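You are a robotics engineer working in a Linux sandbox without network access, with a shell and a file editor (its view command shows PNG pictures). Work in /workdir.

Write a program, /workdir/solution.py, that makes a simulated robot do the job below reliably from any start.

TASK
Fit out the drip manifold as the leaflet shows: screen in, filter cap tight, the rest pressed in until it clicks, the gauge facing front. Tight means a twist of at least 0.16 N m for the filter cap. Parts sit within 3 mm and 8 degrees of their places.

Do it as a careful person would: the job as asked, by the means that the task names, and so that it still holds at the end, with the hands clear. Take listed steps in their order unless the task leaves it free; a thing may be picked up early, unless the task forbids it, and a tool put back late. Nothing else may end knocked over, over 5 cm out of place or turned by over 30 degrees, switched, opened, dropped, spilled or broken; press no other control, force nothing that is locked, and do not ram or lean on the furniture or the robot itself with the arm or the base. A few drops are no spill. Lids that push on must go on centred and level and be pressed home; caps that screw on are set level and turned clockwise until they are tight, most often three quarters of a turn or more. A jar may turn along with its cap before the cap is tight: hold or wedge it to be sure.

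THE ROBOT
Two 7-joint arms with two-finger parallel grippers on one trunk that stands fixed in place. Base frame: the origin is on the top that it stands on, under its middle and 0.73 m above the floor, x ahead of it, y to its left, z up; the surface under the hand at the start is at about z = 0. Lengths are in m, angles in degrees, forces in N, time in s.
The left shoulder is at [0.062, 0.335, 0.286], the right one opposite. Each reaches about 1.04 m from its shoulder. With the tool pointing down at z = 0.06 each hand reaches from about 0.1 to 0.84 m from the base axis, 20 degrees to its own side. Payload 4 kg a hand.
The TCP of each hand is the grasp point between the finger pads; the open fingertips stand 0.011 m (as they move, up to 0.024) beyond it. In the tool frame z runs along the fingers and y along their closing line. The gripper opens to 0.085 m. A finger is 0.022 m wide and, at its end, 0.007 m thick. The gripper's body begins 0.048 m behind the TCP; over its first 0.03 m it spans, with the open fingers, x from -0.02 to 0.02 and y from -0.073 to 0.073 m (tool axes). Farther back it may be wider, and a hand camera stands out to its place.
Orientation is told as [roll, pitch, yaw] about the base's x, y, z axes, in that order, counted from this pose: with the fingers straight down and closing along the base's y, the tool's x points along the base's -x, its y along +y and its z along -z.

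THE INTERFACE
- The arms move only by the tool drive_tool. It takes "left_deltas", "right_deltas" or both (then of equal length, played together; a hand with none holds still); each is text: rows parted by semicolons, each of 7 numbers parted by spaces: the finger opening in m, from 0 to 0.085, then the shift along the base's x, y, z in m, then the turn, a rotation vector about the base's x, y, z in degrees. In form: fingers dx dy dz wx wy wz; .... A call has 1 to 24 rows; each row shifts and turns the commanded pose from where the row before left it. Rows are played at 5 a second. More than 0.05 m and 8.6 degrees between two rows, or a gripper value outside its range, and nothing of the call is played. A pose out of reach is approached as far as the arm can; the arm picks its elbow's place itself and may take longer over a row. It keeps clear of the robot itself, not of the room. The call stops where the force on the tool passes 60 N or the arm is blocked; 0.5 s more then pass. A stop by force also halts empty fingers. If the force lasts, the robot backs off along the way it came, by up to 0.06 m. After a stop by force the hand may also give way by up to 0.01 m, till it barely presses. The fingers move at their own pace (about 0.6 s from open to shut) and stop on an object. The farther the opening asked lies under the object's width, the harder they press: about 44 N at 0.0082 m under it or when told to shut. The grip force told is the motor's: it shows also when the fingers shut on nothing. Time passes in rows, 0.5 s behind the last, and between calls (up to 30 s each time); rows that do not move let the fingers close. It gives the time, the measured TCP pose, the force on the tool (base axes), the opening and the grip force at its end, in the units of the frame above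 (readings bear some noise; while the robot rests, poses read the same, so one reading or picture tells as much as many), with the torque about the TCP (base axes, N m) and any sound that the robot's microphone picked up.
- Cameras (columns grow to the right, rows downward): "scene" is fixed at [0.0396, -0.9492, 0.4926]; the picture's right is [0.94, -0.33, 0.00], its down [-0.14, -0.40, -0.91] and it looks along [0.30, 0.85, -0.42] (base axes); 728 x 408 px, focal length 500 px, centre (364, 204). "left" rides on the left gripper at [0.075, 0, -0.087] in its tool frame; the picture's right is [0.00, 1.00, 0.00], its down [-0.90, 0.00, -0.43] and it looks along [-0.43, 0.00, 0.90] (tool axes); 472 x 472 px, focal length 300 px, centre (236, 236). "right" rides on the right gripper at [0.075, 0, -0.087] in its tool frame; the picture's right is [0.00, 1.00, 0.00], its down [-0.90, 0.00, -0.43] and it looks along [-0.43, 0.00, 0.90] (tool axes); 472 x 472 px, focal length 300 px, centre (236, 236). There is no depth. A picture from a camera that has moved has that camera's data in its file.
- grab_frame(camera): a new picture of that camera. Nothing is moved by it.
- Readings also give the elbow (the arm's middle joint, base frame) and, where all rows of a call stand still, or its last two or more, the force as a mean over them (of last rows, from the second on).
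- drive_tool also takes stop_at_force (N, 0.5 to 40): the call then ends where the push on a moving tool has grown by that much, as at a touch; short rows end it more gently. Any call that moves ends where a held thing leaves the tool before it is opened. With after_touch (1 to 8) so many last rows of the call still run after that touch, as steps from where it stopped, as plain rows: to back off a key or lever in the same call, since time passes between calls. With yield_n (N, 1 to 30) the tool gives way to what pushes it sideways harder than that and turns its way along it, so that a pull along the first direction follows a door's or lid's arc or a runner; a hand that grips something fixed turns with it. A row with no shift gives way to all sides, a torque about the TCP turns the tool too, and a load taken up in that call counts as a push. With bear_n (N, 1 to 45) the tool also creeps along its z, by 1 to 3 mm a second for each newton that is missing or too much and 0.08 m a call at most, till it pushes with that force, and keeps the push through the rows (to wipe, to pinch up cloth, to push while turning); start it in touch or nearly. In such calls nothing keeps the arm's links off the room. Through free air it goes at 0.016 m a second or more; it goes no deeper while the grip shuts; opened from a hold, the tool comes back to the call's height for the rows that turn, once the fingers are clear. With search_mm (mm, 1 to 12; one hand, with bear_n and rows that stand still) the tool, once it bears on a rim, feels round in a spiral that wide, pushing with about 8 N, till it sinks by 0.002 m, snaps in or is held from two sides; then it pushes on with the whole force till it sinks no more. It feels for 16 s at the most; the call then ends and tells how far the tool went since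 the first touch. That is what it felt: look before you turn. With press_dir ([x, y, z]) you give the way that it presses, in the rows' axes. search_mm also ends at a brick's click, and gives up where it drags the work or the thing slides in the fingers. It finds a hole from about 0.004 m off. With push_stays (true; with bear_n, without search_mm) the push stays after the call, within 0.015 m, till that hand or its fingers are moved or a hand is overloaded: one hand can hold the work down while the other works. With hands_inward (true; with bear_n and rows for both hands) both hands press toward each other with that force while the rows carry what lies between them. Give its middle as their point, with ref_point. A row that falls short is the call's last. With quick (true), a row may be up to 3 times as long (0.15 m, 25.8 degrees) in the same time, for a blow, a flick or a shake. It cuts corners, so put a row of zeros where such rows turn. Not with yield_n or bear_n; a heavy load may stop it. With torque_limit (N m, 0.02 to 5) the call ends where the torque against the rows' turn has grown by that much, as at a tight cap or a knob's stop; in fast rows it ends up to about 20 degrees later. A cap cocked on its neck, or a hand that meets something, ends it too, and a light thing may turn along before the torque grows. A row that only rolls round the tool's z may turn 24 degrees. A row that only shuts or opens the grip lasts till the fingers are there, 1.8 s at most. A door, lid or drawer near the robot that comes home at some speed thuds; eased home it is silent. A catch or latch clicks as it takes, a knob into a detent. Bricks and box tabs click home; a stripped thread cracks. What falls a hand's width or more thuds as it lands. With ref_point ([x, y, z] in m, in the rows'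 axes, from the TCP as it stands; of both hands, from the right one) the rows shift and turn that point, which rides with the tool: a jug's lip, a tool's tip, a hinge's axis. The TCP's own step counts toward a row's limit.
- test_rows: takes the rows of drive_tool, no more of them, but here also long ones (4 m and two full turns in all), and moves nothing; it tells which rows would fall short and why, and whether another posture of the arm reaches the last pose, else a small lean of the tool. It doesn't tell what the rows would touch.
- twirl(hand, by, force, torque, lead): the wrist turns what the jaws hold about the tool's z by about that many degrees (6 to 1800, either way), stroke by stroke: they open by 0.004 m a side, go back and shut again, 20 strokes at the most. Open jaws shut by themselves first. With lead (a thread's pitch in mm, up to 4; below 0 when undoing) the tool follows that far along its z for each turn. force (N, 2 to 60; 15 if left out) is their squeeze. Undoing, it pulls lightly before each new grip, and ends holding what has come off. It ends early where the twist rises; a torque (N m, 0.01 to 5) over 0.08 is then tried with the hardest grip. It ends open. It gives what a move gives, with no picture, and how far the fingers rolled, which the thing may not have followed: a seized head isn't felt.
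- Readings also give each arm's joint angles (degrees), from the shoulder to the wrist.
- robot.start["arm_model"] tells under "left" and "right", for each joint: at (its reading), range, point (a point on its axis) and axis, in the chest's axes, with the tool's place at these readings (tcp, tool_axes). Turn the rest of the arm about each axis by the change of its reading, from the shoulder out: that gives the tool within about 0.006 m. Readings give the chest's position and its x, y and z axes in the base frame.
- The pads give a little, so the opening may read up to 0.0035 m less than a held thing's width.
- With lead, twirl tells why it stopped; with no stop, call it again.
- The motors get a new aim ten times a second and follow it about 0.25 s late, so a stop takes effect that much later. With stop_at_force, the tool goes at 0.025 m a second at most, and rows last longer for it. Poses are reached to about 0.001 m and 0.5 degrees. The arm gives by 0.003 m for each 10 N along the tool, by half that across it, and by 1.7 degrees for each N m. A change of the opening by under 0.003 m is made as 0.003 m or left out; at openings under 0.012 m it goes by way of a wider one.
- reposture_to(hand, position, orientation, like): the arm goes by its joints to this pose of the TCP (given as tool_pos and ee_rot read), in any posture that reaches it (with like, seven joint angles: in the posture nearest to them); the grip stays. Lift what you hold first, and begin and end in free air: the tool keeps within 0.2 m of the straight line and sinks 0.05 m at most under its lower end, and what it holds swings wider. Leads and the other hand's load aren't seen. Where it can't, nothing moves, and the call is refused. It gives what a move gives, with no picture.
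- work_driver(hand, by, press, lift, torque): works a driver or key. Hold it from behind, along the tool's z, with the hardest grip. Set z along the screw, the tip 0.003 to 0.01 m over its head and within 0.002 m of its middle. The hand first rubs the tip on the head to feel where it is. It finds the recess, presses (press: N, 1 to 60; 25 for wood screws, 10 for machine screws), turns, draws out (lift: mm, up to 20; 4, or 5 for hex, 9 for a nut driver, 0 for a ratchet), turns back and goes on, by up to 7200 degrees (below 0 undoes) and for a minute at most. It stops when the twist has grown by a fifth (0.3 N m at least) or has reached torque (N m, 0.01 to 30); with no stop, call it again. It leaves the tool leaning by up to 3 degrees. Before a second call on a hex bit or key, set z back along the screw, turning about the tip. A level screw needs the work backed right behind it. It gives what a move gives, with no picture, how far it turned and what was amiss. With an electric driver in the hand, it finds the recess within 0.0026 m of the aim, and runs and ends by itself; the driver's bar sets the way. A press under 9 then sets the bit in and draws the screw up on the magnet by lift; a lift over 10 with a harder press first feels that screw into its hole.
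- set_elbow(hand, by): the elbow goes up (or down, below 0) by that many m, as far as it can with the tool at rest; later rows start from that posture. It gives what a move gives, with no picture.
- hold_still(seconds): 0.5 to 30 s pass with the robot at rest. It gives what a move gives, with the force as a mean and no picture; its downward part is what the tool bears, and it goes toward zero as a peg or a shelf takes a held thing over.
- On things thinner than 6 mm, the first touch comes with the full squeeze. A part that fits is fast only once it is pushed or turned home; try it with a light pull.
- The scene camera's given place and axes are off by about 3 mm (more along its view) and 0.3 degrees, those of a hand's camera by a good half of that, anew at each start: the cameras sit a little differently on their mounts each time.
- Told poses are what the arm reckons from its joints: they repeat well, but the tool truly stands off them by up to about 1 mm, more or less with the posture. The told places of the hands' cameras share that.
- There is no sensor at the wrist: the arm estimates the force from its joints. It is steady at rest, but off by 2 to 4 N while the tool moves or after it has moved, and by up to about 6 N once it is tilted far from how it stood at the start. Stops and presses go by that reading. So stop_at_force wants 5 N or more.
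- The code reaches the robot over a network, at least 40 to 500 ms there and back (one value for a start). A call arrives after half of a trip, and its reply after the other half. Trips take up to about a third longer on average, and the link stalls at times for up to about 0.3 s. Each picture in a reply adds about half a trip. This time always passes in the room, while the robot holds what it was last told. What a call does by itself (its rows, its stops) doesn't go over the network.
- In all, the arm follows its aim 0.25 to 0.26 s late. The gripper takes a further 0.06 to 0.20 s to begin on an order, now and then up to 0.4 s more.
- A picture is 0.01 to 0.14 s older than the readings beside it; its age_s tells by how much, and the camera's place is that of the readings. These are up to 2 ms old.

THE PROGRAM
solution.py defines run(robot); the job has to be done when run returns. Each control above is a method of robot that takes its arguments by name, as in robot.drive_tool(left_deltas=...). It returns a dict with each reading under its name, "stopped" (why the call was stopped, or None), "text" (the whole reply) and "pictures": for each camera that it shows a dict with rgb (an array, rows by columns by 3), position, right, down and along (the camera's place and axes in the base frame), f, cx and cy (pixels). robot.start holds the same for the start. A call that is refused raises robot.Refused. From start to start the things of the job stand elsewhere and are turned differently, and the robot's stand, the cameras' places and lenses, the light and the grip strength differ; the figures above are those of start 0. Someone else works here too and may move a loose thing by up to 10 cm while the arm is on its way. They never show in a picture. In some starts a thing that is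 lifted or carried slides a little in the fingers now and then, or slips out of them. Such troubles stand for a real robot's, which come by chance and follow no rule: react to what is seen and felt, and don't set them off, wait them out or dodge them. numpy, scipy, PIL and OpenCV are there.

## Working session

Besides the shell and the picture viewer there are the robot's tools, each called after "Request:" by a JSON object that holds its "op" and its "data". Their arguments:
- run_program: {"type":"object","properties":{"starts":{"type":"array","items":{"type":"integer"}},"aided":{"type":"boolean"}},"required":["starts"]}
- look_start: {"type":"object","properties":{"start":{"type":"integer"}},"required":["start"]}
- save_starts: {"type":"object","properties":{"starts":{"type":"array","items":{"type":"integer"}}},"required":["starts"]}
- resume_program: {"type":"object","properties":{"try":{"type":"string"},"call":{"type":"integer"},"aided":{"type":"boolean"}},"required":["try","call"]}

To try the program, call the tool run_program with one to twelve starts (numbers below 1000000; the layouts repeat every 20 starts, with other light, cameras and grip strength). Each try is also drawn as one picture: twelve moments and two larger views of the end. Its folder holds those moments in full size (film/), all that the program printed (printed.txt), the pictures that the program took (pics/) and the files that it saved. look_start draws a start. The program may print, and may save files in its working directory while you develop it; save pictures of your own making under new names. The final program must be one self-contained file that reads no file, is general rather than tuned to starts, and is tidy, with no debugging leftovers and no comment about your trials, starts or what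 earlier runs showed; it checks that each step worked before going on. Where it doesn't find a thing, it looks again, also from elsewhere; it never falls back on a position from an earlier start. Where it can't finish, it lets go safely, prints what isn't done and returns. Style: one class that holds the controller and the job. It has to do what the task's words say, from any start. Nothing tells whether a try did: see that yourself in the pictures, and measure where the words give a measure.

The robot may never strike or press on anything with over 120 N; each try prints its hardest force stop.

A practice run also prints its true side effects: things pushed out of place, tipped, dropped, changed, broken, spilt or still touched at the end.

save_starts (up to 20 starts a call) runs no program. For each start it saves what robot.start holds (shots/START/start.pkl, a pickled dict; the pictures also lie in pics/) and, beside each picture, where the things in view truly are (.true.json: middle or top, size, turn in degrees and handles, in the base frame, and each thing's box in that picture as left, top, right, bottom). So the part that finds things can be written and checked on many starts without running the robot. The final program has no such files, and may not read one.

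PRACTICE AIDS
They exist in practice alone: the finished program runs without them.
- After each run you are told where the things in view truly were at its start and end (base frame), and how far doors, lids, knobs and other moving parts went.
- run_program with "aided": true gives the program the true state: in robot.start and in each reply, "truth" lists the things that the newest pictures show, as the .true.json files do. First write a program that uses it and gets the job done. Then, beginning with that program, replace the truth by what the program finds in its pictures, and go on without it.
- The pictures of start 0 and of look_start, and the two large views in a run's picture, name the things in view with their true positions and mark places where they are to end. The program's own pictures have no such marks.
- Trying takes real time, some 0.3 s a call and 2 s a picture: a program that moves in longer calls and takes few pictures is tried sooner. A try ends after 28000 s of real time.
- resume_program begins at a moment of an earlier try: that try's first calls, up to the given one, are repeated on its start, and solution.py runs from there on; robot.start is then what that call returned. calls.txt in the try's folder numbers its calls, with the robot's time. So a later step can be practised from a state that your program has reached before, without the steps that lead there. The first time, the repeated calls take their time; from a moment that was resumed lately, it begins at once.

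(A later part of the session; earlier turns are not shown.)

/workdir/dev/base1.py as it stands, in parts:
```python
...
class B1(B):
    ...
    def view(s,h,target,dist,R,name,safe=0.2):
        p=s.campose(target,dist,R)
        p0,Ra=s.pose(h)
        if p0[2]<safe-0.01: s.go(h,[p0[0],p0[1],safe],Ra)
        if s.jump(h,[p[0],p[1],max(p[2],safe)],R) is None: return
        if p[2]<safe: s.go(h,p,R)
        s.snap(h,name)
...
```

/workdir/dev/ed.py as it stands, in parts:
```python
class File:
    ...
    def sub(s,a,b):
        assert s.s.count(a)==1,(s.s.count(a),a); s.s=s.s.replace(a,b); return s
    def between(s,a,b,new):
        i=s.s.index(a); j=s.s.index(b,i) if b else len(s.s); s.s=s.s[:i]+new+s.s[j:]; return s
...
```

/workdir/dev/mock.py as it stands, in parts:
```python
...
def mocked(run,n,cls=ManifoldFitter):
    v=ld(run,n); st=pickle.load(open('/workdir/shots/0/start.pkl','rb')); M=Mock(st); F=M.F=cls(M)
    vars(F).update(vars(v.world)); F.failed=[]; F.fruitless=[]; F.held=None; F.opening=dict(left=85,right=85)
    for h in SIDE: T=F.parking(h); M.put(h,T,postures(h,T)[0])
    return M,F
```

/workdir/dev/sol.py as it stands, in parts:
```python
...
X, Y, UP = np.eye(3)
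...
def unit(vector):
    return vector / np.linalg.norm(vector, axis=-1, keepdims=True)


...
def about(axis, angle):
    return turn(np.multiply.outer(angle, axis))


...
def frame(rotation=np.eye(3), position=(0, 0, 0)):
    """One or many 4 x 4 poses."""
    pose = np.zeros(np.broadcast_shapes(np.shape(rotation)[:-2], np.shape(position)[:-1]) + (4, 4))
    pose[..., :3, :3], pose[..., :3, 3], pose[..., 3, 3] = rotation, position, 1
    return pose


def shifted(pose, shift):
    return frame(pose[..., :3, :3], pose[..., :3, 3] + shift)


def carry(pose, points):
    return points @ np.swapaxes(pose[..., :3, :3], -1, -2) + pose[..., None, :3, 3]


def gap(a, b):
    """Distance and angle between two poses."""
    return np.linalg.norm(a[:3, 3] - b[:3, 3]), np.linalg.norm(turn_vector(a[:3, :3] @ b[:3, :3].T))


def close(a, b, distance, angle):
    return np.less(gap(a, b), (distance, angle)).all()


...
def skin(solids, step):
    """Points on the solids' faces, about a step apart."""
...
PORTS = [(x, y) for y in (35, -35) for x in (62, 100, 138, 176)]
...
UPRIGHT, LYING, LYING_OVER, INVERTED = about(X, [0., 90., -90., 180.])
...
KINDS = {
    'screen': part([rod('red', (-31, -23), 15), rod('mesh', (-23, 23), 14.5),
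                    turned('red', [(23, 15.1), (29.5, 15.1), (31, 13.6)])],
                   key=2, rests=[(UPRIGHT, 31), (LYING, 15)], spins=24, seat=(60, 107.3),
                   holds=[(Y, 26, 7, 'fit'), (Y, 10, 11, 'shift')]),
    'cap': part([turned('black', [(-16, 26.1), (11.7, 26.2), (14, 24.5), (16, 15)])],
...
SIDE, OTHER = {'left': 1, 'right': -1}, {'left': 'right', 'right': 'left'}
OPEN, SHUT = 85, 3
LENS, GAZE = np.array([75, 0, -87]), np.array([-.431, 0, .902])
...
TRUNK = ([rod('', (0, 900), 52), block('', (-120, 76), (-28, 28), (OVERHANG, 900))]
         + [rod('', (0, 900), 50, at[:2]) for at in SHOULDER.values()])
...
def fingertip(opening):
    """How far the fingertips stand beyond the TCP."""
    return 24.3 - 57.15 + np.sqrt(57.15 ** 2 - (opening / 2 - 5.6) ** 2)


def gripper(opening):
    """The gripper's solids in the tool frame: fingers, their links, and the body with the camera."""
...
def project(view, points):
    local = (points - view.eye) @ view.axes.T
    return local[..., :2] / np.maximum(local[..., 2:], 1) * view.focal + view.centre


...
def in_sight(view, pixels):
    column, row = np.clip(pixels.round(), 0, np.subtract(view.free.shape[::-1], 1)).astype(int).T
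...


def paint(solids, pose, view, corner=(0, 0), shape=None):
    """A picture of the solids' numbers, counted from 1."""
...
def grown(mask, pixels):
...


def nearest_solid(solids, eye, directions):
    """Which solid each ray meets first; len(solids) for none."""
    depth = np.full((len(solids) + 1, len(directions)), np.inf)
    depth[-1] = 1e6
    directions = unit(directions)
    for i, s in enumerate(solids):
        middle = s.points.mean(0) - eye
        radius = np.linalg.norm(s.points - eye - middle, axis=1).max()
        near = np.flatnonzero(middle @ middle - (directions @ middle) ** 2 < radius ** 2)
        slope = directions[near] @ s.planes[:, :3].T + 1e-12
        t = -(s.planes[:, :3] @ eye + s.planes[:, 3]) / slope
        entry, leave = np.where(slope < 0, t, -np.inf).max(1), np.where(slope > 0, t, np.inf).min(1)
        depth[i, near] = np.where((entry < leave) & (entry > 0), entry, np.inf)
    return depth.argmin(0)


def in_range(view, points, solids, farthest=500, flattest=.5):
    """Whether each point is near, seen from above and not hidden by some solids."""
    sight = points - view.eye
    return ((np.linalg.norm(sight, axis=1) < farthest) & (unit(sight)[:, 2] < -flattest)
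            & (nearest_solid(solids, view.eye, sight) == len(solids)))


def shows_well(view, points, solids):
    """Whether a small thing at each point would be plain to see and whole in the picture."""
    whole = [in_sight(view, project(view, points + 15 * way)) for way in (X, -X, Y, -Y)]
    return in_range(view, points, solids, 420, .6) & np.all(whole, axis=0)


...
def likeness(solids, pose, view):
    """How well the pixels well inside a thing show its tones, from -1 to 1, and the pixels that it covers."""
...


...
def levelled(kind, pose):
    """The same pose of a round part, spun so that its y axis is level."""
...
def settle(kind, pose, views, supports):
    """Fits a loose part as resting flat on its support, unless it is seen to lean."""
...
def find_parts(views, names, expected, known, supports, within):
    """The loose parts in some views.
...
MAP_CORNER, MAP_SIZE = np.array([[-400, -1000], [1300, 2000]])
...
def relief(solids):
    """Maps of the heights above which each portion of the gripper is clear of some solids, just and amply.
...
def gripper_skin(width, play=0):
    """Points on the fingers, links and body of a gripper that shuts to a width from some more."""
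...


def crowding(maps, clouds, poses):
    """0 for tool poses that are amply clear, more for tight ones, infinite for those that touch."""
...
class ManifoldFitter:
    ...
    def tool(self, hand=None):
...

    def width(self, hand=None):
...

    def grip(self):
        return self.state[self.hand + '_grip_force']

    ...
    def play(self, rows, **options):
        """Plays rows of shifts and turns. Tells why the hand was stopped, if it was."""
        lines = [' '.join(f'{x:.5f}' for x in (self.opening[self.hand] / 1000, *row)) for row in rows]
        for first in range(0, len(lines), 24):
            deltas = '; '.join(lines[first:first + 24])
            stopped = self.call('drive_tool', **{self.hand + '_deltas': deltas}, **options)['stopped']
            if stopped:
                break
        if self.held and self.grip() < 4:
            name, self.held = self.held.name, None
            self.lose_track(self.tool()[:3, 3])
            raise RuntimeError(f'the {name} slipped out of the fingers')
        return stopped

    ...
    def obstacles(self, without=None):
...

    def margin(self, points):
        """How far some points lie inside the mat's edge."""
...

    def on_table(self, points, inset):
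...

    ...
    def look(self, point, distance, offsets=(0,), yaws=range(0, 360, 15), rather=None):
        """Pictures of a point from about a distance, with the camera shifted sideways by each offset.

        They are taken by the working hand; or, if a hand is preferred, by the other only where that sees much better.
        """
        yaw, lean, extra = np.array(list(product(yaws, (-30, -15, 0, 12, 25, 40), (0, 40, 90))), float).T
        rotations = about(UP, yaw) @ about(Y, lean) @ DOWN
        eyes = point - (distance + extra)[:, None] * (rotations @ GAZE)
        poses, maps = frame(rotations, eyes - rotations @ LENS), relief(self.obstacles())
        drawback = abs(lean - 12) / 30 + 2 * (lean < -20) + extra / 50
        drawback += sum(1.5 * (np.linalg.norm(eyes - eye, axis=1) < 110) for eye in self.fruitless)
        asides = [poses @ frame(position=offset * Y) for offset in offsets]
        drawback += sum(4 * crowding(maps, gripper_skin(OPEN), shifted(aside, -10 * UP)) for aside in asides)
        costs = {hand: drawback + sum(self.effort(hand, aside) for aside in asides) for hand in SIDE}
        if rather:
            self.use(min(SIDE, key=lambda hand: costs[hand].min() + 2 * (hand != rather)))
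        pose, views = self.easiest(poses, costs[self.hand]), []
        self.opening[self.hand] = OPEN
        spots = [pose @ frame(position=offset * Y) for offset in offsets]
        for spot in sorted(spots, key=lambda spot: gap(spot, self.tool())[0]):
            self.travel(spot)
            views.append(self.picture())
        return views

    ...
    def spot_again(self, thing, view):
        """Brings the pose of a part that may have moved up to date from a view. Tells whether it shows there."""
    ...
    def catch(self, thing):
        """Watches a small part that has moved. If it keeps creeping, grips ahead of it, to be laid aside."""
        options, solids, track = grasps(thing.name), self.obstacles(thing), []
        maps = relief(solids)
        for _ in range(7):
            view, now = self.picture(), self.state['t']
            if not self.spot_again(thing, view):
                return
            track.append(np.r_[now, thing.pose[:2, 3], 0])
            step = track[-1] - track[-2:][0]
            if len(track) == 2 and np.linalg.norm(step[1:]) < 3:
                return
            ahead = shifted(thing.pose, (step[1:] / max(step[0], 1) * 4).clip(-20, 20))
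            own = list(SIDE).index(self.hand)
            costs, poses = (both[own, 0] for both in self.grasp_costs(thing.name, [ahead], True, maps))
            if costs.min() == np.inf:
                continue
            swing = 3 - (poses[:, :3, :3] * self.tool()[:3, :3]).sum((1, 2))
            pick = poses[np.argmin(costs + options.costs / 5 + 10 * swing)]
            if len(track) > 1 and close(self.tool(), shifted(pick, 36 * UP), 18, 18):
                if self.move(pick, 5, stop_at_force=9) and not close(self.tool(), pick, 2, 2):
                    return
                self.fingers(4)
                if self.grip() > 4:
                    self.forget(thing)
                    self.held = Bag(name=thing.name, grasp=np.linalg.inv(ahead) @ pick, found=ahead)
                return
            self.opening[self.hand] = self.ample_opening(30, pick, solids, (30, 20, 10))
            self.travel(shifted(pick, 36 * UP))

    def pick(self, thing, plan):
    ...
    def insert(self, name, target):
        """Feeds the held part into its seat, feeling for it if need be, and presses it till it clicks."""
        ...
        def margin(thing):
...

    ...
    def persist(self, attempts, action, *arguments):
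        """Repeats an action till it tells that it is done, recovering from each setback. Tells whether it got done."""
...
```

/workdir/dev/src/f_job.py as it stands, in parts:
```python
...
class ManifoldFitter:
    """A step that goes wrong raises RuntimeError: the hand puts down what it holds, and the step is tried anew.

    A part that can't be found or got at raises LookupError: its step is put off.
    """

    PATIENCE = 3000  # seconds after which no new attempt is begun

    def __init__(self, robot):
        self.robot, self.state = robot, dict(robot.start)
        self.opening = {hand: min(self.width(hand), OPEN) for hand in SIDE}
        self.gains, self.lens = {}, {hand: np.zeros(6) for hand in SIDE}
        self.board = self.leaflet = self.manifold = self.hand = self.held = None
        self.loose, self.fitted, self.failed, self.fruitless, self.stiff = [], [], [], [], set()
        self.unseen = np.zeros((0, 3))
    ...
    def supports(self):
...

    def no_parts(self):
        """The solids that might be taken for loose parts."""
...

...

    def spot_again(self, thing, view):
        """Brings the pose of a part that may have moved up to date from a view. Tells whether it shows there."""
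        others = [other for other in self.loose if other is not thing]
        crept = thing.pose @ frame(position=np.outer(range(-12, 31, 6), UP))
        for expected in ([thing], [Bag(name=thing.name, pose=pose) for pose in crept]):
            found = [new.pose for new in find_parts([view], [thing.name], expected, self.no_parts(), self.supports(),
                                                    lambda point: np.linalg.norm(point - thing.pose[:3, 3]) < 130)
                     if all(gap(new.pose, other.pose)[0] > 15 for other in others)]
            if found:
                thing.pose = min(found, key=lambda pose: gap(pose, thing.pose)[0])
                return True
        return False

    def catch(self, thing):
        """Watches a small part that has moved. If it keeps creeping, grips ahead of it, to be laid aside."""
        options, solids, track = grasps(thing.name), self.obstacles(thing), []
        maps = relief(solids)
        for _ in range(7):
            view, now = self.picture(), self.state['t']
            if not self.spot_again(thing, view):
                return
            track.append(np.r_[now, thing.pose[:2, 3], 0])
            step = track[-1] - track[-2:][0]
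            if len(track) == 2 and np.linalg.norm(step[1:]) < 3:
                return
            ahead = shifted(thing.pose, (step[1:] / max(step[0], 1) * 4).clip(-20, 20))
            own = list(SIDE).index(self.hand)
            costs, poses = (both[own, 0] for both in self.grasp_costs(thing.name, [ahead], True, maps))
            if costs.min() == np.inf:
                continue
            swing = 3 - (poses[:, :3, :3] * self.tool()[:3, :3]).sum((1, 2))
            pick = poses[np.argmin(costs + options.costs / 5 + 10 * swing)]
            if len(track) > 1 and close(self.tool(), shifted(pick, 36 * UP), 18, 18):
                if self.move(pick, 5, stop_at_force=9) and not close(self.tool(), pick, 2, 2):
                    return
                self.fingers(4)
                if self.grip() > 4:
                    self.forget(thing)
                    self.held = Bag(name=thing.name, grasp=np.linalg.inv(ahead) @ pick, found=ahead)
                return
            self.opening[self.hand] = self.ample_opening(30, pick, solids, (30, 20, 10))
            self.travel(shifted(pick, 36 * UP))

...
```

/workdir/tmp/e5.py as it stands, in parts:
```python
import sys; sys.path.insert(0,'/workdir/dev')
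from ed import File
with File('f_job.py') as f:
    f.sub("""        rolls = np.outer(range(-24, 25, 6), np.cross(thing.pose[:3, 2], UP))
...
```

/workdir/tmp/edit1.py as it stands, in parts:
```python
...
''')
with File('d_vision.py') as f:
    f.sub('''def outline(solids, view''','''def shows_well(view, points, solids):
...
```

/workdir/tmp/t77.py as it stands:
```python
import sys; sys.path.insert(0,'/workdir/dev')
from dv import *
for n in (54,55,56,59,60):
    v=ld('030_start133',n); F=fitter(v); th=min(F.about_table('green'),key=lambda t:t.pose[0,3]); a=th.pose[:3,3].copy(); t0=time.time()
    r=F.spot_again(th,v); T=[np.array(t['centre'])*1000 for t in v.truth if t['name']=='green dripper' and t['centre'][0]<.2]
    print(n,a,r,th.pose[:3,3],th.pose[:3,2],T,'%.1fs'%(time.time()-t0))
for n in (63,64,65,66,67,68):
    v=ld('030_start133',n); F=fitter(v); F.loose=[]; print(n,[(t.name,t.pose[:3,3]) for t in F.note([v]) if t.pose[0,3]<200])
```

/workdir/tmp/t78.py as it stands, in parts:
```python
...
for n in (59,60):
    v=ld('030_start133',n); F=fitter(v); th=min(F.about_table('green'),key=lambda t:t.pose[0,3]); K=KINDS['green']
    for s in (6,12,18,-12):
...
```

```bash
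cd /workdir; cat > tmp/t80.py <<'E'
# mock: a dripper creeping over the bare table; is it got onto the mat?
import sys; sys.path.insert(0,'/workdir/dev')
from mock import *
import sol, io, contextlib
from multiprocessing import Pool
cv2.setNumThreads(1); K=KINDS['blue']; SK=skin(K.solids,2)
class Done(BaseException): pass
class Sim(ManifoldFitter):
    def now(s):
        c=time.process_time(); s.robot.st['t']+=c-s.cpu; s.cpu=c; s.state['t']=t=s.robot.st['t']
        while s.t0<t and not s.gripped:
            s.t0+=.25; P=s.P@frame(position=.45*UP); pts=carry(P,SK[::7])
            if not any((pts@o.planes[:,:3].T+o.planes[:,3]).max(1).min()<0 for o in s.walls if np.linalg.norm(np.clip(P[:3,3],o.points.min(0),o.points.max(0))-P[:3,3])<25): s.P=P
            if not s.on_table(s.P[:3,3],0): raise Done('FELL')
        s.cpu=time.process_time()
    def call(s,control,**a):
        s.now(); h=s.hand; w0=s.width(); r=super().call(control,**a); 
        if control=='drive_tool':
            if s.opening[h]<w0-3 and a[h+'_deltas'].count(';')==0 and not s.gripped:
                s.robot.st['t']-=.5; s.now(); L=carry(np.linalg.inv(s.tool())@s.P,SK); tip=fingertip(19)
                inside=L[(abs(L[:,0])<11)&(L[:,2]<tip)]
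                if len(inside)>25 and abs(inside[:,1]).max()<w0/2+1 and np.ptp(inside[:,1])>15: s.gripped=True; s.robot.st[h+'_grip_force']=30; s.w=np.ptp(inside[:,1]); s.off=(np.linalg.inv(s.tool())@s.P)[:3,3].round()
            if s.gripped: s.robot.st[h+'_width']=s.w/1000
            s.state.update(s.robot.st)
        s.now(); return r
    def picture(s):
        s.robot.st['t']+=.4; s.now(); T=s.tool(); ax=np.array([[0,1,0],[-.902,0,-.431],GAZE])@T[:3,:3].T
        v=Bag(hand=s.hand,eye=carry(T,LENS[None]*1.)[0],axes=ax,focal=300,centre=np.array([235.5,235.5]),image=np.zeros((472,472,3)),P=s.P)
        fi,li,bo=gripper(min(s.width(),85)); v.free=np.pad(~grown(paint(fi+li+bo[:1],T,v)>0,6)[4:-4,4:-4],4).astype('f4'); return v
    def note(s,views,middle=None):
        s.robot.st['t']+=.8; seen=[v.P for v in views if shows_well(v,v.P[None,:3,3],TRUNK)]
        for v in views: s.unseen=s.unseen[~shows_well(v,s.unseen,TRUNK)]
        f=[Bag(name='blue',pose=seen[-1])] if seen else []
        s.loose=f or s.loose; return f
    def needed(s,name): return int(name=='blue')
    def put_down(s,target): super().put_down(target); raise Done('ok')
    def line_up(s,name,target): raise Done('ok-seat')
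    def shove(s,thing): s.ev.append('shove'); raise Done('STUCK')
def vis(v): return in_sight(v,project(v,v.P[None,:3,3]))[0] and in_range(v,v.P[None,:3,3],TRUNK)[0]
sol.settle=lambda kind,pose,views,sup:(views[-1].P,np.array([.9])) if gap(pose,views[-1].P)[0]<4 else (pose,np.array([.1]))
sol.find_parts=lambda views,*a:[Bag(name='blue',pose=views[0].P)] if vis(views[0]) else []
def job(seed):
    M,F=mocked('030_start133',60,Sim); rng=np.random.default_rng(seed); F.loose=[]; F.ev=[]; F.gripped=False; F.t0=0; M.st['t']=0; F.hand='left'
    for h in SIDE: M.st[h+'_grip_force']=0
    F.walls=[o for o in F.obstacles()]; least=relief(F.walls)[2][0]
    while 1:
        p=F.board[:3,3]+(rng.uniform(-330,250),rng.uniform(-560,560),9.6)
        if -130<F.margin(p)<-20 and least[tuple((p[:2]-MAP_CORNER).astype(int))]<6: break
    F.P=levelled(K,frame(about(UP,rng.uniform(0,360))@LYING,p)); a=F.P[:2,2]; F.loose=[Bag(name='blue',pose=F.P)]; F.cpu=time.process_time(); out=io.StringIO()
    try:
        with contextlib.redirect_stdout(out): F.persist(14,F.fit_part,'blue',PORTS[4]); r='GAVE UP'
    except Done as e: r=e.args[0]
    return r,p[:2].round(),a.round(1),F.P[:2,3].round(),round(M.st['t']),getattr(F,'off',''),[l[9:][-34:] for l in out.getvalue().split('\n') if l][:5]
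with Pool(2) as P: R=P.map(job,range(int(sys.argv[1]),int(sys.argv[2])))
for i,r in enumerate(R):
    if r[0][:2]!='ok' or r[4]>45: print(i+int(sys.argv[1]),*r)
print(sum(r[0][:2]=='ok' for r in R),'of',len(R),'median t',np.median([r[4] for r in R]))
E
time python3 tmp/t80.py 0 40 2>&1 | sed -E 's/ +/ /g' | cut -c1-260 | tail -30
```

```text
5 ok [ 77. -50.] [0.5 0.8] [190. 125.] 128 [ 5. 1. 17.] [' no longer where it had been seen.', ' no longer where it had been seen.', ' no longer where it had been seen.', ' no longer where it had been seen.', ' no longer where it had been seen.']
6 GAVE UP [ 75. 473.] [ 0.1 -1. ] [ 80. 388.] 92 [' no longer where it had been seen.', ' no longer where it had been seen.', 'no loose blue is seen.']
13 GAVE UP [ 90. 581.] [-0.7 0.8] [ 4. 680.] 2673 ['a place is out of reach.', 'a place is out of reach.', 'a place is out of reach.', 'a place is out of reach.', 'a place is out of reach.']
15 ok [310. 614.] [-1. -0.2] [184. 589.] 82 [ 5. -0. 17.] [' no longer where it had been seen.', ' no longer where it had been seen.', ' no longer where it had been seen.', ' no longer where it had been seen.']
16 STUCK [100. -89.] [-0.7 0.7] [ 52. -39.] 47 [' no longer where it had been seen.', ' no longer where it had been seen.']
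18 ok [ 208. -386.] [-0.2 -1. ] [ 186. -502.] 77 [ 4. 1. 21.] [' no longer where it had been seen.']
21 ok [ 457. -379.] [-0.7 0.7] [ 437. -361.] 61 [ 6. 0. 17.] [' no longer where it had been seen.']
22 STUCK [ 97. 253.] [0.3 1. ] [107. 293.] 52 [' no longer where it had been seen.']
23 GAVE UP [ 120. -352.] [-0.8 0.6] [ 119. -351.] 69 ['no loose blue is seen.']
26 ok [ 163. -191.] [-0.3 1. ] [ 134. -104.] 61 [ 5. -0. 17.] [' no longer where it had been seen.', ' no longer where it had been seen.', ' no longer where it had been seen.']
28 FELL [ 490. -443.] [ 0.3 -1. ] [ 514. -519.] 45 [' no longer where it had been seen.', ' no longer where it had been seen.', ' no longer where it had been seen.']
29 ok [ 120. -456.] [0.6 0.8] [ 169. -395.] 53 [-1. -0. 23.] [' no longer where it had been seen.', ' no longer where it had been seen.']
33 ok [ 572. -194.] [-0.5 0.8] [ 557. -170.] 50 [-6. 0. 20.] [' no longer where it had been seen.']
37 ok [ 614. -407.] [ 0.9 -0.4] [ 672. -432.] 46 [-10. -0. 17.] [' no longer where it had been seen.', ' no longer where it had been seen.']
38 ok [ 586. -435.] [-0.9 -0.5] [ 527. -470.] 48 [ 1. 0. 22.] [' no longer where it had been seen.', ' no longer where it had been seen.']
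34 of 40 median t 37.5
real	3m11.615s
user	6m3.799s
sys	0m12.281s
```

```bash
cd /workdir; python3 - <<'E'
s=open('tmp/t80.py').read()
s=s.replace("    def needed(s,name):","""    def spot_again(s,thing,view):
        r=super().spot_again(thing,view)
        if TR: print('  t%.0f'%s.state['t'],'spot',r,'part',s.P[:2,3].round(),s.hand,'tool',s.tool()[:3,3].round(),'z',s.tool()[:3,2].round(1),'w %.0f'%s.width(),file=sys.stderr)
        return r
    def plan(s,*a,**k):
        p=super().plan(*a,**k)
        if TR and not k.get('quick'): print('t%.0f'%s.state['t'],'plan',p.hand,'%.1f'%p.cost,p.width,p.skew,p.pick[:3,3].round(),file=sys.stderr)
        return p
    def fingers(s,o):
        super().fingers(o)
        if TR: print('  t%.0f'%s.state['t'],'fingers',o,s.gripped,(np.linalg.inv(s.tool())@s.P)[:3,3].round(),file=sys.stderr)
    def needed(s,name):""")
s=s.replace("class Done(","TR=len(sys.argv)==2\nclass Done(")
s=s.replace("with Pool(2) as P: R=","if TR:\n    for k in sys.argv[1].split(','): print('==',k,job(int(k))[:5],file=sys.stderr)\n    sys.exit()\nwith Pool(2) as P: R=")
open('tmp/t80.py','w').write(s)
E
python3 tmp/t80.py 5,28,16,15 2>&1 | sed -E 's/ +/ /g; s/array//g' | cut -c1-130 | head -90
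```

```text
t12 plan left 6.5 34 True [ 92. -36. 29.]
 t18 spot True part [ 95. -22.] left tool [ 92. -36. 71.] z [-0.4 0.4 -0.8] w 47
 t24 spot False part [100. -13.] left tool [101. -29. 63.] z [-0.5 0.5 -0.7] w 60
t31 plan right 4.3 19 False [114. 7. 27.]
 t49 spot True part [125. 24.] right tool [114. 7. 69.] z [-0.4 -0.6 -0.7] w 32
 t52 spot False part [128. 29.] right tool [131. 35. 63.] z [-0.4 -0.6 -0.7] w 60
t59 plan right 2.0 19 False [141. 50. 27.]
 t63 spot False part [138. 46.] right tool [141. 50. 69.] z [-0.4 -0.6 -0.7] w 32
t75 plan right 2.9 19 False [157. 74. 27.]
 t79 spot False part [155. 71.] right tool [157. 74. 69.] z [-0.4 -0.6 -0.7] w 32
t87 plan right 2.2 19 False [163. 84. 26.]
 t93 spot True part [167. 91.] right tool [163. 84. 68.] z [ 0. 0. -1.] w 32
 t94 spot True part [169. 93.] right tool [169. 93. 62.] z [-0. -0. -1.] w 50
 t97 fingers 4 True [-6. 0. 17.]
 t108 fingers 33 True [-306. 19. 26.]
== 5 ('ok', ([ 77., -50.]), ([0.5, 0.8]), ([172., 97.]), 109)
t8 plan right 2.0 19 False [ 498. -469. 27.]
 t14 spot False part [ 497. -466.] right tool [ 498. -469. 69.] z [-0.2 0.7 -0.7] w 32
t21 plan right 2.0 19 False [ 505. -491. 27.]
 t26 spot False part [ 504. -488.] right tool [ 505. -491. 69.] z [-0.2 0.7 -0.7] w 32
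t34 plan right 2.0 19 False [ 512. -513. 27.]
 t39 spot False part [ 511. -509.] right tool [ 512. -513. 69.] z [-0.2 0.7 -0.7] w 32
== 28 ('FELL', ([ 490., -443.]), ([ 0.3, -1. ]), ([ 514., -519.]), 45)
t9 plan left 3.2 19 False [ 88. -76. 28.]
 t15 spot True part [ 81. -70.] left tool [ 88. -76. 70.] z [-0.2 0.2 -1. ] w 32
 t17 spot True part [ 79. -67.] left tool [ 83. -71. 65.] z [-0.2 0.1 -1. ] w 60
 t19 spot True part [ 76. -64.] left tool [ 74. -62. 65.] z [-0.3 0.3 -0.9] w 60
 t21 spot False part [ 74. -62.] left tool [ 76. -64. 63.] z [-0.5 0.5 -0.7] w 60
t28 plan left 7.2 22 True [ 74. -58. 28.]
 t34 spot False part [ 57. -45.] left tool [ 74. -58. 70.] z [-0.6 0.4 -0.7] w 35
== 16 ('STUCK', ([100., -89.]), ([-0.7, 0.7]), ([ 52., -39.]), 48)
t6 plan left 3.5 19 False [296. 611. 26.]
 t15 spot True part [284. 609.] left tool [296. 611. 68.] z [ 0. 0. -1.] w 32
 t16 spot True part [281. 608.] left tool [281. 608. 62.] z [ 0. 0. -1.] w 60
 t19 fingers 4 True [-5. 0. 17.]
 t28 fingers 33 True [227. -10. 26.]
== 15 ('ok', ([310., 614.]), ([-1. , -0.2]), ([276., 607.]), 30)
```

```bash
cd /workdir; cat > tmp/e6.py <<'E'
import sys; sys.path.insert(0,'/workdir/dev')
from ed import File
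with File('f_job.py') as f:
    f.between("    def spot_again(self","    def catch(",'''    def spot_again(self, thing, view):
        """Brings the pose of a part that may have moved up to date from a close view. Tells whether it shows there."""
        kind, others = KINDS[thing.name], [other for other in self.loose if other is not thing]
        found = [new.pose for new in find_parts([view], [thing.name], [thing], self.no_parts(), self.supports(),
                                                lambda point: np.linalg.norm(point - thing.pose[:3, 3]) < 130)]
        for guess in [] if found else thing.pose @ frame(position=np.outer(range(-12, 43, 6), UP)):
            pose, support = settle(kind, guess, [view], self.supports())
            if support[0] > .55 and likeness(kind.solids, pose, view)[0] > .3:
                found.append(pose)
        found = [pose for pose in found if all(gap(pose, other.pose)[0] > 15 for other in others)]
        thing.pose = min(found, key=lambda pose: gap(pose, thing.pose)[0], default=thing.pose)
        return bool(found)

''')
    f.sub("shifted(pick, 36 * UP), 18, 18)","shifted(pick, 36 * UP), 20, 28)")
E
python3 tmp/e6.py; python3 dev/build.py; python3 tmp/t77.py | head -5
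sed -i 's/^sol.settle=.*/sol.settle=lambda kind,pose,views,sup:(views[-1].P,np.array([.9])) if gap(pose,views[-1].P)[0]<4 and in_sight(views[-1],project(views[-1],pose[None,:3,3]))[0] else (pose,np.array([.1]))\nsol.likeness=lambda *a:(.9,None)/' tmp/t80.py
time python3 tmp/t80.py 0 40 2>&1 | sed -E "s/ +/ /g; s/' no longer where it had been seen.'/N/g" | cut -c1-200 | tail -20
```

```text
54 [ 122.56 -133.92    9.5 ] True [ 113.46 -121.38    9.5 ] [-0.57  0.82  0.  ] [array([ 114., -121.,   10.])] 0.1s
55 [ 122.56 -133.92    9.5 ] True [ 112.77 -120.11    9.5 ] [-0.57  0.82  0.  ] [array([ 113., -120.,   10.])] 0.1s
56 [ 112.77 -120.11    9.5 ] True [ 109.6 -116.1    9.5] [-0.56  0.83  0.  ] [array([ 110., -116.,   10.])] 0.1s
59 [  99.37 -101.83    9.5 ] True [ 92.8  -90.85   9.5 ] [-0.57  0.82 -0.  ] [array([ 93., -92.,  10.])] 0.2s
60 [  99.37 -101.83    9.5 ] True [ 96.17 -95.84  10.95] [-0.63  0.74 -0.25] [array([ 92., -91.,  10.])] 0.2s
3 ok [ 95. -214.] [-0.9 -0.3] [ 13. -241.] 59 [ 6. 1. 19.] [N, N]
13 GAVE UP [ 90. 581.] [-0.7 0.8] [ 4. 680.] 2770 ['a place is out of reach.', 'a place is out of reach.', 'a place is out of reach.', 'a place is out of reach.', 'a place is out of reach.']
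15 ok [310. 614.] [-1. -0.2] [219. 596.] 62 [ 6. 0. 17.] [N, N, N]
18 ok [ 208. -386.] [-0.2 -1. ] [ 187. -499.] 74 [ 4. 1. 21.] [N]
19 ok [289. 558.] [1. 0.1] [393. 574.] 67 [-6. -0. 17.] [N, N, N, N]
20 ok [116. 106.] [0.5 0.8] [152. 162.] 48 [-4. -1. 19.] [N, N]
21 ok [ 457. -379.] [-0.7 0.7] [ 437. -361.] 59 [ 6. 0. 17.] [N]
22 STUCK [ 97. 253.] [0.3 1. ] [107. 293.] 47 [N]
23 GAVE UP [ 120. -352.] [-0.8 0.6] [ 119. -351.] 68 ['no loose blue is seen.']
26 ok [ 163. -191.] [-0.3 1. ] [128. -84.] 73 [ 8. 0. 17.] [N, N, N, N]
29 ok-seat [ 120. -456.] [0.6 0.8] [ 198. -357.] 85 [-3. -0. 21.] [N, N, N]
32 ok [138. 162.] [0.7 0.7] [193. 218.] 64 [-7. -0. 18.] [N, N]
33 ok [ 572. -194.] [-0.5 0.8] [ 557. -170.] 49 [-6. 0. 20.] [N]
35 ok [588. 581.] [ 0.6 -0.8] [664. 472.] 83 [ 6. -0. 17.] [N, N, N, N, N]
37 of 40 median t 40.0
real	3m15.468s
user	5m44.321s
sys	0m10.536s
```

```bash
cd /workdir; cat > tmp/e7.py <<'E'
import sys; sys.path.insert(0,'/workdir/dev')
from ed import File
with File('f_job.py') as f:
    f.between("        for guess in [] if found else","        found = [pose for pose in found if all(",'''        if not found:
            guesses_ahead = thing.pose @ frame(position=np.outer(range(-12, 43, 6), UP))
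            pose, support = max((settle(kind, guess, [view], self.supports()) for guess in guesses_ahead),
                                key=lambda one: np.nan_to_num(one[1][0]))
            found = [pose] if support[0] > .55 and likeness(kind.solids, pose, view)[0] > .3 else []
''')
E
python3 tmp/e7.py; python3 dev/build.py; python3 tmp/t77.py | sed -n 4,5p; python3 tmp/t80.py 19,35,26,23 2>&1 | sed -E 's/ +/ /g; s/array//g' | cut -c1-130 | head -70
```

```text
59 [  99.37 -101.83    9.5 ] True [ 92.82 -90.83   9.51] [-0.57  0.82 -0.  ] [array([ 93., -92.,  10.])] 0.1s
60 [  99.37 -101.83    9.5 ] True [ 92.06 -89.7    9.51] [-0.57  0.82 -0.  ] [array([ 92., -91.,  10.])] 0.1s
t7 plan left 2.9 19 False [305. 560. 26.]
 t16 spot True part [318. 562.] left tool [305. 560. 68.] z [ 0. 0. -1.] w 32
 t19 spot True part [323. 563.] left tool [321. 563. 62.] z [ 0. 0. -1.] w 60
 t22 fingers 4 True [-4. -0. 17.]
 t30 fingers 33 True [ -12. -126. 26.]
== 19 ('ok', ([289., 558.]), ([1. , 0.1]), ([328., 564.]), 32)
t7 plan left 2.7 19 False [597. 568. 26.]
 t12 spot True part [600. 563.] left tool [597. 568. 68.] z [ 0. -0. -1.] w 32
 t14 spot True part [602. 561.] left tool [605. 556. 62.] z [-0. -0. -1.] w 60
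t21 plan left 2.7 19 False [611. 548. 26.]
 t26 spot True part [614. 543.] left tool [611. 548. 68.] z [ 0. -0. -1.] w 32
 t27 spot True part [616. 541.] left tool [619. 536. 62.] z [ 0. -0. -1.] w 60
 t30 fingers 4 True [ 5. -0. 17.]
 t38 fingers 33 True [ -1. 172. 26.]
== 35 ('ok', ([588., 581.]), ([ 0.6, -0.8]), ([619., 536.]), 39)
t8 plan left 2.4 19 False [ 156. -171. 28.]
 t15 spot True part [ 154. -164.] left tool [ 156. -171. 70.] z [ 0.1 -0.2 -1. ] w 32
 t17 spot True part [ 153. -162.] left tool [ 152. -159. 64.] z [ 0.1 -0.2 -1. ] w 60
t24 plan left 2.2 19 False [ 148. -147. 26.]
 t29 spot True part [ 146. -140.] left tool [ 148. -147. 68.] z [ 0. 0. -1.] w 32
 t31 spot True part [ 145. -138.] left tool [ 143. -132. 62.] z [-0. -0. -1.] w 60
t38 plan left 2.2 19 False [ 140. -122. 26.]
 t44 spot True part [ 138. -116.] left tool [ 140. -122. 68.] z [-0. -0. -1.] w 32
 t46 spot True part [ 137. -113.] left tool [ 137. -113. 62.] z [-0. -0. -1.] w 60
 t48 fingers 4 True [ 6. 0. 17.]
 t58 fingers 33 True [-324. 98. 26.]
== 26 ('ok', ([ 163., -191.]), ([-0.3, 1. ]), ([ 136., -108.]), 59)
== 23 ('GAVE UP', ([ 120., -352.]), ([-0.8, 0.6]), ([ 119., -351.]), 67)
```

```bash
cd /workdir; cat > tmp/e8.py <<'E'
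import sys; sys.path.insert(0,'/workdir/dev')
from ed import File
with File('f_job.py') as f:
    f.sub("""            step = track[-1] - track[-2:][0]
            if len(track) == 2 and np.linalg.norm(step[1:]) < 3:
                return
""","""            step = track[-1] - track[-3:][0]
            creeps = np.linalg.norm(step[1:]) > 2
            if len(track) > 2 and not creeps:
                return
""")
    f.sub("if len(track) > 1 and close(","if creeps and close(")
E
python3 tmp/e8.py; python3 dev/build.py; awk 'length($0)>120' dev/sol.py; (time python3 tmp/t80.py 0 40) 2>&1 | sed -E "s/ +/ /g; s/' no longer where it had been seen.'/N/g" | cut -c1-160 | tail -14
```

```text
13 GAVE UP [ 90. 581.] [-0.7 0.8] [ 4. 680.] 2764 ['a place is out of reach.', 'a place is out of reach.', 'a place is out of reach.', 'a place is out of reach.
18 ok [ 208. -386.] [-0.2 -1. ] [ 186. -500.] 75 [ 4. 2. 22.] [N]
21 ok [ 457. -379.] [-0.7 0.7] [ 437. -361.] 61 [ 6. 0. 17.] [N]
22 STUCK [ 97. 253.] [0.3 1. ] [107. 293.] 47 [N]
23 GAVE UP [ 120. -352.] [-0.8 0.6] [ 119. -351.] 68 ['no loose blue is seen.']
33 ok [ 572. -194.] [-0.5 0.8] [ 557. -170.] 51 [-6. 0. 20.] [N]
37 of 40 median t 31.5

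real	2m28.605s
user	4m30.322s
sys	0m8.680s
```

```bash
cd /workdir; cat > tmp/e9.py <<'E'
import sys; sys.path.insert(0,'/workdir/dev')
from ed import File
with File('d_vision.py') as f:
    f.sub('''def nearest_solid(solids, eye, directions):
    """Which solid each ray meets first; len(solids) for none."""
    depth = np.full((len(solids) + 1, len(directions)), np.inf)
    depth[-1] = 1e6
''','''def nearest_solid(solids, eye, directions, lengths=1e6):
    """Which solid each ray meets first; len(solids) for none."""
    depth = np.full((len(solids) + 1, len(directions)), np.inf)
    depth[-1] = lengths
''')
    f.between("def in_range(","def shows_well(",'''def in_line(eye, points, solids):
    """Whether none of some solids is between an eye and each point."""
    return nearest_solid(solids, eye, points - eye, np.linalg.norm(points - eye, axis=1)) == len(solids)


def in_range(view, points, solids, farthest=500, flattest=.5):
    """Whether each point is near, seen from above and not hidden by some solids."""
    sight = points - view.eye
    near, steep = np.linalg.norm(sight, axis=1) < farthest, unit(sight)[:, 2] < -flattest
    return near & steep & in_line(view.eye, points, solids)


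''')
with File('f_job.py') as f:
    f.sub("""        drawback += sum(4 * crowding(maps, gripper_skin(OPEN), shifted(aside, -10 * UP)) for aside in asides)
""","""        for aside in asides:
            drawback += 4 * crowding(maps, gripper_skin(OPEN), shifted(aside, -10 * UP))
            drawback += 3 * ~in_line(point, carry(aside, LENS[None])[:, 0], TRUNK)
""")
E
python3 tmp/e9.py; python3 dev/build.py; awk 'length($0)>120' dev/sol.py; python3 tmp/t80.py 22,23,13 2>&1 | sed -E 's/ +/ /g; s/array//g' | cut -c1-130 | head -24; python3 tmp/t77.py | tail -6
```

```text
t12 plan left 8.0 31 True [109. 266. 27.]
 t30 spot True part [107. 293.] left tool [109. 266. 69.] z [-0.5 0.5 -0.7] w 44
 t30 spot True part [107. 293.] left tool [109. 266. 69.] z [-0.5 0.5 -0.7] w 44
 t31 spot True part [107. 293.] left tool [109. 266. 69.] z [-0.5 0.5 -0.7] w 44
== 22 ('STUCK', ([ 97., 253.]), ([0.3, 1. ]), ([107., 293.]), 50)
== 23 ('GAVE UP', ([ 120., -352.]), ([-0.8, 0.6]), ([ 119., -351.]), 68)
== 13 ('GAVE UP', ([ 90., 581.]), ([-0.7, 0.8]), ([ 4., 680.]), 2767)
63 [('green', array([ 62.51, -48.11,   9.5 ]))]
64 [('green', array([ 60.31, -45.18,   9.5 ]))]
65 []
66 [('green', array([ 64.78, -16.55,   9.5 ]))]
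67 []
68 []
```

```bash
cd /workdir; python3 - <<'E'
s=open('tmp/t80.py').read()
s=s.replace("        f=[Bag(name='blue',pose=seen[-1])]","        if TR: print('t%.0f note'%s.state['t'],s.hand,[(v.eye.round(),project(v,v.P[None,:3,3]).round(),vis(v)) for v in views],file=sys.stderr)\n        f=[Bag(name='blue',pose=seen[-1])]")
s=s.replace("F.persist(14,F.fit_part,'blue',PORTS[4]); r='GAVE UP'","F.persist(14,F.fit_part,'blue',PORTS[4]); r='GAVE UP'+out.getvalue()[:100]*TR")
open('tmp/t80.py','w').write(s)
E
python3 tmp/t80.py 23 2>&1 | sed -E 's/ +/ /g; s/array//g; s/np.True_/T/g; s/np.False_/F/g' | cut -c1-170 | head -14; python3 tmp/t80.py 13 2>&1 | sed -E 's/ +/ /g; s/array//g; s/np.True_/T/g; s/np.False_/F/g' | cut -c1-170 | head -8
```

```text
t11 note left [(([ 275., -199., 154.]), ([[299., 236.]]), T), (([ 330., -294., 154.]), ([[169., 236.]]), T)]
t11 note left [(([ 330., -294., 154.]), ([[169., 236.]]), T)]
t14 note left [(([ 311., -210., 263.]), ([[204., 248.]]), T)]
t19 note left [(([ 292., -161., 182.]), ([[181., 236.]]), T), (([ 197., -106., 182.]), ([[290., 235.]]), T)]
t19 note left [(([ 197., -106., 182.]), ([[290., 235.]]), T)]
t23 note left [(([ 311., -210., 263.]), ([[204., 248.]]), T)]
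t28 note left [(([ 273., -198., 154.]), ([[300., 235.]]), T), (([ 328., -293., 154.]), ([[171., 236.]]), T)]
t28 note left [(([ 328., -293., 154.]), ([[171., 236.]]), T)]
t32 note left [(([ 311., -210., 263.]), ([[204., 248.]]), T)]
t46 note right [(([ 306., -461., 154.]), ([[300., 235.]]), T), (([ 229., -538., 154.]), ([[171., 235.]]), T)]
t46 note right [(([ 229., -538., 154.]), ([[171., 235.]]), T)]
t51 note right [(([ 340., -404., 233.]), ([[241., 262.]]), T)]
t56 note right [(([ 370., -406., 182.]), ([[181., 236.]]), T), (([ 370., -296., 182.]), ([[290., 235.]]), T)]
t56 note right [(([ 370., -296., 182.]), ([[290., 235.]]), T)]
t12 note left [(([307., 580., 154.]), ([[286., 245.]]), T), (([279., 474., 154.]), ([[161., 247.]]), T)]
t12 note left [(([279., 474., 154.]), ([[161., 247.]]), T)]
t16 note left [(([360., 588., 233.]), ([[158., 291.]]), T)]
t22 note left [(([316., 525., 182.]), ([[287., 239.]]), T), (([261., 430., 182.]), ([[180., 241.]]), T)]
t22 note left [(([261., 430., 182.]), ([[180., 241.]]), T)]
t26 note left [(([360., 588., 233.]), ([[146., 295.]]), T)]
t29 note left [(([341., 370., 233.]), ([[ 23., 296.]]), T)]
t33 note left [(([208., 590., 233.]), ([[196., 207.]]), T)]
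```

```bash
cd /workdir; for r in runs/024_* runs/026_* runs/030_*; do echo -n "$(basename $r | sed 's/_start/:/') $(tail -1 $r/log.txt | awk '{print $1"/"$2}'); "; done; echo; (time python3 tmp/t62.py) 2>&1 | tail -5
```

```text
024:1 420/857; 024:10 507/1172; 024:13 461/1014; 024:14 632/1265; 024:15 446/954; 024:17 431/994; 024:18 901/1923; 024:19 901/1818; 024:32 482/962; 024:36 475/1022; 024:4 901/3260; 024:8 509/1107; 026:102 450/1007; 026:104 476/1031; 026:106 425/1092; 026:107 469/1000; 026:109 424/906; 026:110 5/6; 026:114 491/1006; 026:118 412/884; 026:119 443/930; 026:120 478/1094; 026:123 596/1042; 026:125 478/1074; 030:102 441/972; 030:110 425/894; 030:121 436/960; 030:123 476/978; 030:128 436/940; 030:131 761/1522; 030:132 624/1276; 030:133 761/1738; 030:135 425/924; 030:136 441/933; 030:137 520/1110; 030:143 390/794; 

real	1m17.411s
user	2m18.976s
sys	0m12.322s
```

```bash
cd /workdir; sed -n '/def in_the_open/,/def straighten/p;/def spot_again/,/def pick/p' dev/sol.py; sed -n '/^def roundabouts/,/^def with_ends/p' dev/sol.py
```

```text
    def in_the_open(self, pose, heights):
        """The tool pose itself or, if that is close beside something tall, the nearest one that is clear."""
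        outward = np.multiply.outer((0, 20, 50, 90, 140), about(UP, np.arange(0, 360, 45.)) @ X).reshape(-1, 3)
        shifts = np.vstack([outward + rise * UP for rise in (0, 60, 130)])
        room = headroom(heights, self.bulk(), shifted(pose, shifts))
        lengths = np.where(room > 0, np.linalg.norm(shifts, axis=1), np.inf)
        return pose if room[0] > -250 else shifted(pose, shifts[lengths.argmin()])

    def route(self, knots, target, heights):
        """A path through some postures to a pose, raised clear of everything, or None."""
        joints = np.vstack([np.linspace(a, b, int(abs(b - a).max()) + 2) for a, b in zip(knots, knots[1:])])
        path = arm_at(self.hand, joints)[1]
        rise = with_ends(path[:, 2, 3] + np.maximum(15 - headroom(heights, self.bulk(), path), 0)) - path[:, 2, 3]
        path = shifted(path, np.outer(rise, UP))
        arm, apart = postures(self.hand, path)[0], distance_to_arm(OTHER[self.hand], self.tool(OTHER[self.hand]), path)
        room = self.elbow_room(self.hand, arm)
        if (rise.max() < 300 and (arm[:, 1:3] > np.minimum((4, 15), knots[0][1:3] - 1)).all()
                and apart.min() > min(170, apart[0] - 10, apart[-1] - 10) and room.min() > min(35, room[0] - 5)):
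            return np.vstack([line(self.tool(), path[0]), path, line(path[-1], target)])

    def follow(self, path):
        """Plays a path, in short pieces while the elbow is near the window: the arm may swing it out on its own."""
        rows, stopped = rows_along(path, 28 if self.held else 45), None
        while len(rows) and not stopped:
            count = int(np.clip(self.elbow_room(self.hand) / 20, 3, 24))
            rows, stopped = rows[count:], self.play(rows[:count])
            if self.elbow_room(self.hand) < min(80, self.elbow_room(self.hand, self.posture()) - 25):
                self.call('set_elbow', hand=self.hand, by=.3)
        return stopped

    def find_way(self, target, maps):
        """A path to a pose that clears the known things, and if it can, any loose part wherever that may be."""
        here, both = self.posture(), postures(self.hand, target)
        there = both[np.argmin(np.minimum(strain(both), 9) + abs(both - here).max(1) / 300)]
        azimuth, *_, spin = (here + there) / 2
        detours = [np.r_[share * azimuth, 25, 115, 0, 40, spin] for share in (1, 0)]
        detours += [np.r_[there[0], here[1:]], np.r_[here[0], there[1:]]]
        least, ample = maps
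        tallest = 78 if any(map(self.needed, ('screen', 'cap', 'gauge'))) else 38
        plain = [(knots, heights) for heights in (ample.clip(tallest), ample, least)
                 for knots in [[], *([detour] for detour in detours)]]
        paths = (self.route([here, *knots, there], target, heights)
                 for knots, heights in chain(plain, ((knots, least) for knots in roundabouts(here, there))))
        return next((path for path in paths if path is not None), None)

    def travel(self, target):
        """Goes to a pose over whatever is or may be in the way, and comes straight down to it."""
        maps = relief(self.obstacles())[-1]
        start, gate = (self.in_the_open(pose, maps[0]) for pose in (self.tool(), target))
        if not close(self.tool(), start, 1, 1):
            self.move(start)
        path = self.find_way(gate, maps)
        trouble = 'there is no clear way' if path is None else self.follow(path)
        if not trouble and not close(self.tool(), target, 1.5, 1) and close(self.tool(), gate, 25, 15):
            trouble = self.move(target)
        if trouble or not close(self.tool(), target, 4, 2):
            self.failed.append(target)
            raise RuntimeError(f'the {self.hand} hand did not arrive: {trouble or "it fell short"}')

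    def straighten(self):
    def spot_again(self, thing, view):
        """Brings the pose of a part that may have moved up to date from a close view. Tells whether it shows there."""
        kind, others = KINDS[thing.name], [other for other in self.loose if other is not thing]
        found = [new.pose for new in find_parts([view], [thing.name], [thing], self.no_parts(), self.supports(),
                                                lambda point: np.linalg.norm(point - thing.pose[:3, 3]) < 130)]
        if not found:
            guesses_ahead = thing.pose @ frame(position=np.outer(range(-12, 43, 6), UP))
            pose, support = max((settle(kind, guess, [view], self.supports()) for guess in guesses_ahead),
                                key=lambda one: np.nan_to_num(one[1][0]))
            found = [pose] if support[0] > .55 and likeness(kind.solids, pose, view)[0] > .3 else []
        found = [pose for pose in found if all(gap(pose, other.pose)[0] > 15 for other in others)]
        thing.pose = min(found, key=lambda pose: gap(pose, thing.pose)[0], default=thing.pose)
        return bool(found)

    def catch(self, thing):
        """Watches a small part that has moved. If it keeps creeping, grips ahead of it, to be laid aside."""
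        options, solids, track = grasps(thing.name), self.obstacles(thing), []
        maps = relief(solids)
        for _ in range(7):
            view, now = self.picture(), self.state['t']
            if not self.spot_again(thing, view):
                return
            track.append(np.r_[now, thing.pose[:2, 3], 0])
            step = track[-1] - track[-3:][0]
            creeps = np.linalg.norm(step[1:]) > 2
            if len(track) > 2 and not creeps:
                return
            ahead = shifted(thing.pose, (step[1:] / max(step[0], 1) * 4).clip(-20, 20))
            own = list(SIDE).index(self.hand)
            costs, poses = (both[own, 0] for both in self.grasp_costs(thing.name, [ahead], True, maps))
            if costs.min() == np.inf:
                continue
            swing = 3 - (poses[:, :3, :3] * self.tool()[:3, :3]).sum((1, 2))
            pick = poses[np.argmin(costs + options.costs / 5 + 10 * swing)]
            if creeps and close(self.tool(), shifted(pick, 36 * UP), 20, 28):
                if self.move(pick, 5, stop_at_force=9) and not close(self.tool(), pick, 2, 2):
                    return
                self.fingers(4)
                if self.grip() > 4:
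                    self.forget(thing)
                    self.held = Bag(name=thing.name, grasp=np.linalg.inv(ahead) @ pick, found=ahead)
                return
            self.opening[self.hand] = self.ample_opening(30, pick, solids, (30, 20, 10))
            self.travel(shifted(pick, 36 * UP))

    def pick(self, thing, plan):
def roundabouts(here, there, count=150):
    """Pairs of postures, the hand pointing about down, by which the arm may get round something tall; near first."""
    spread = np.outer(np.linspace(.3, 1, count), (40, 15, 25, 15, 0, 90))[:, None]
    dice = np.random.default_rng(0)
    share = np.stack([dice.uniform(0, .3, count), dice.uniform(.3, 1, count)], 1)[..., None]
    share = np.where(dice.random((count, 1, 1)) < .5, share, 1 - share[:, ::-1])
    knots = here + share * (there - here) + spread * dice.normal(size=(count, 2, 6))
    knots[..., 4] = 180 - knots[..., 1] - knots[..., 2] + dice.uniform(-30, 30, (count, 2))
    return knots.clip(*LIMITS)


def with_ends(path):
```

```bash
cd /workdir; sed -i 's/PATIENCE = 3000/PATIENCE = 2000/' dev/src/f_job.py; python3 dev/build.py final; rm -rf tmp/src_ctx11b; cp -r dev/src tmp/src_ctx11b; awk 'length($0)>120' solution.py; python3 -m pyflakes solution.py 2>&1 | head; python3 -c "import ast;t=ast.parse(open('solution.py').read());print([n.name for n in t.body if isinstance(n,ast.ClassDef)])"; grep -n -i "debug\|truth\|open(\|pickle\|trial\|start [0-9]" solution.py; wc -l solution.py
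```

```text
python3.13: No module named pyflakes
['ManifoldFitter']
1013:    def in_the_open(self, pose, heights):
1061:        start, gate = (self.in_the_open(pose, maps[0]) for pose in (self.tool(), target))
1767 solution.py
```

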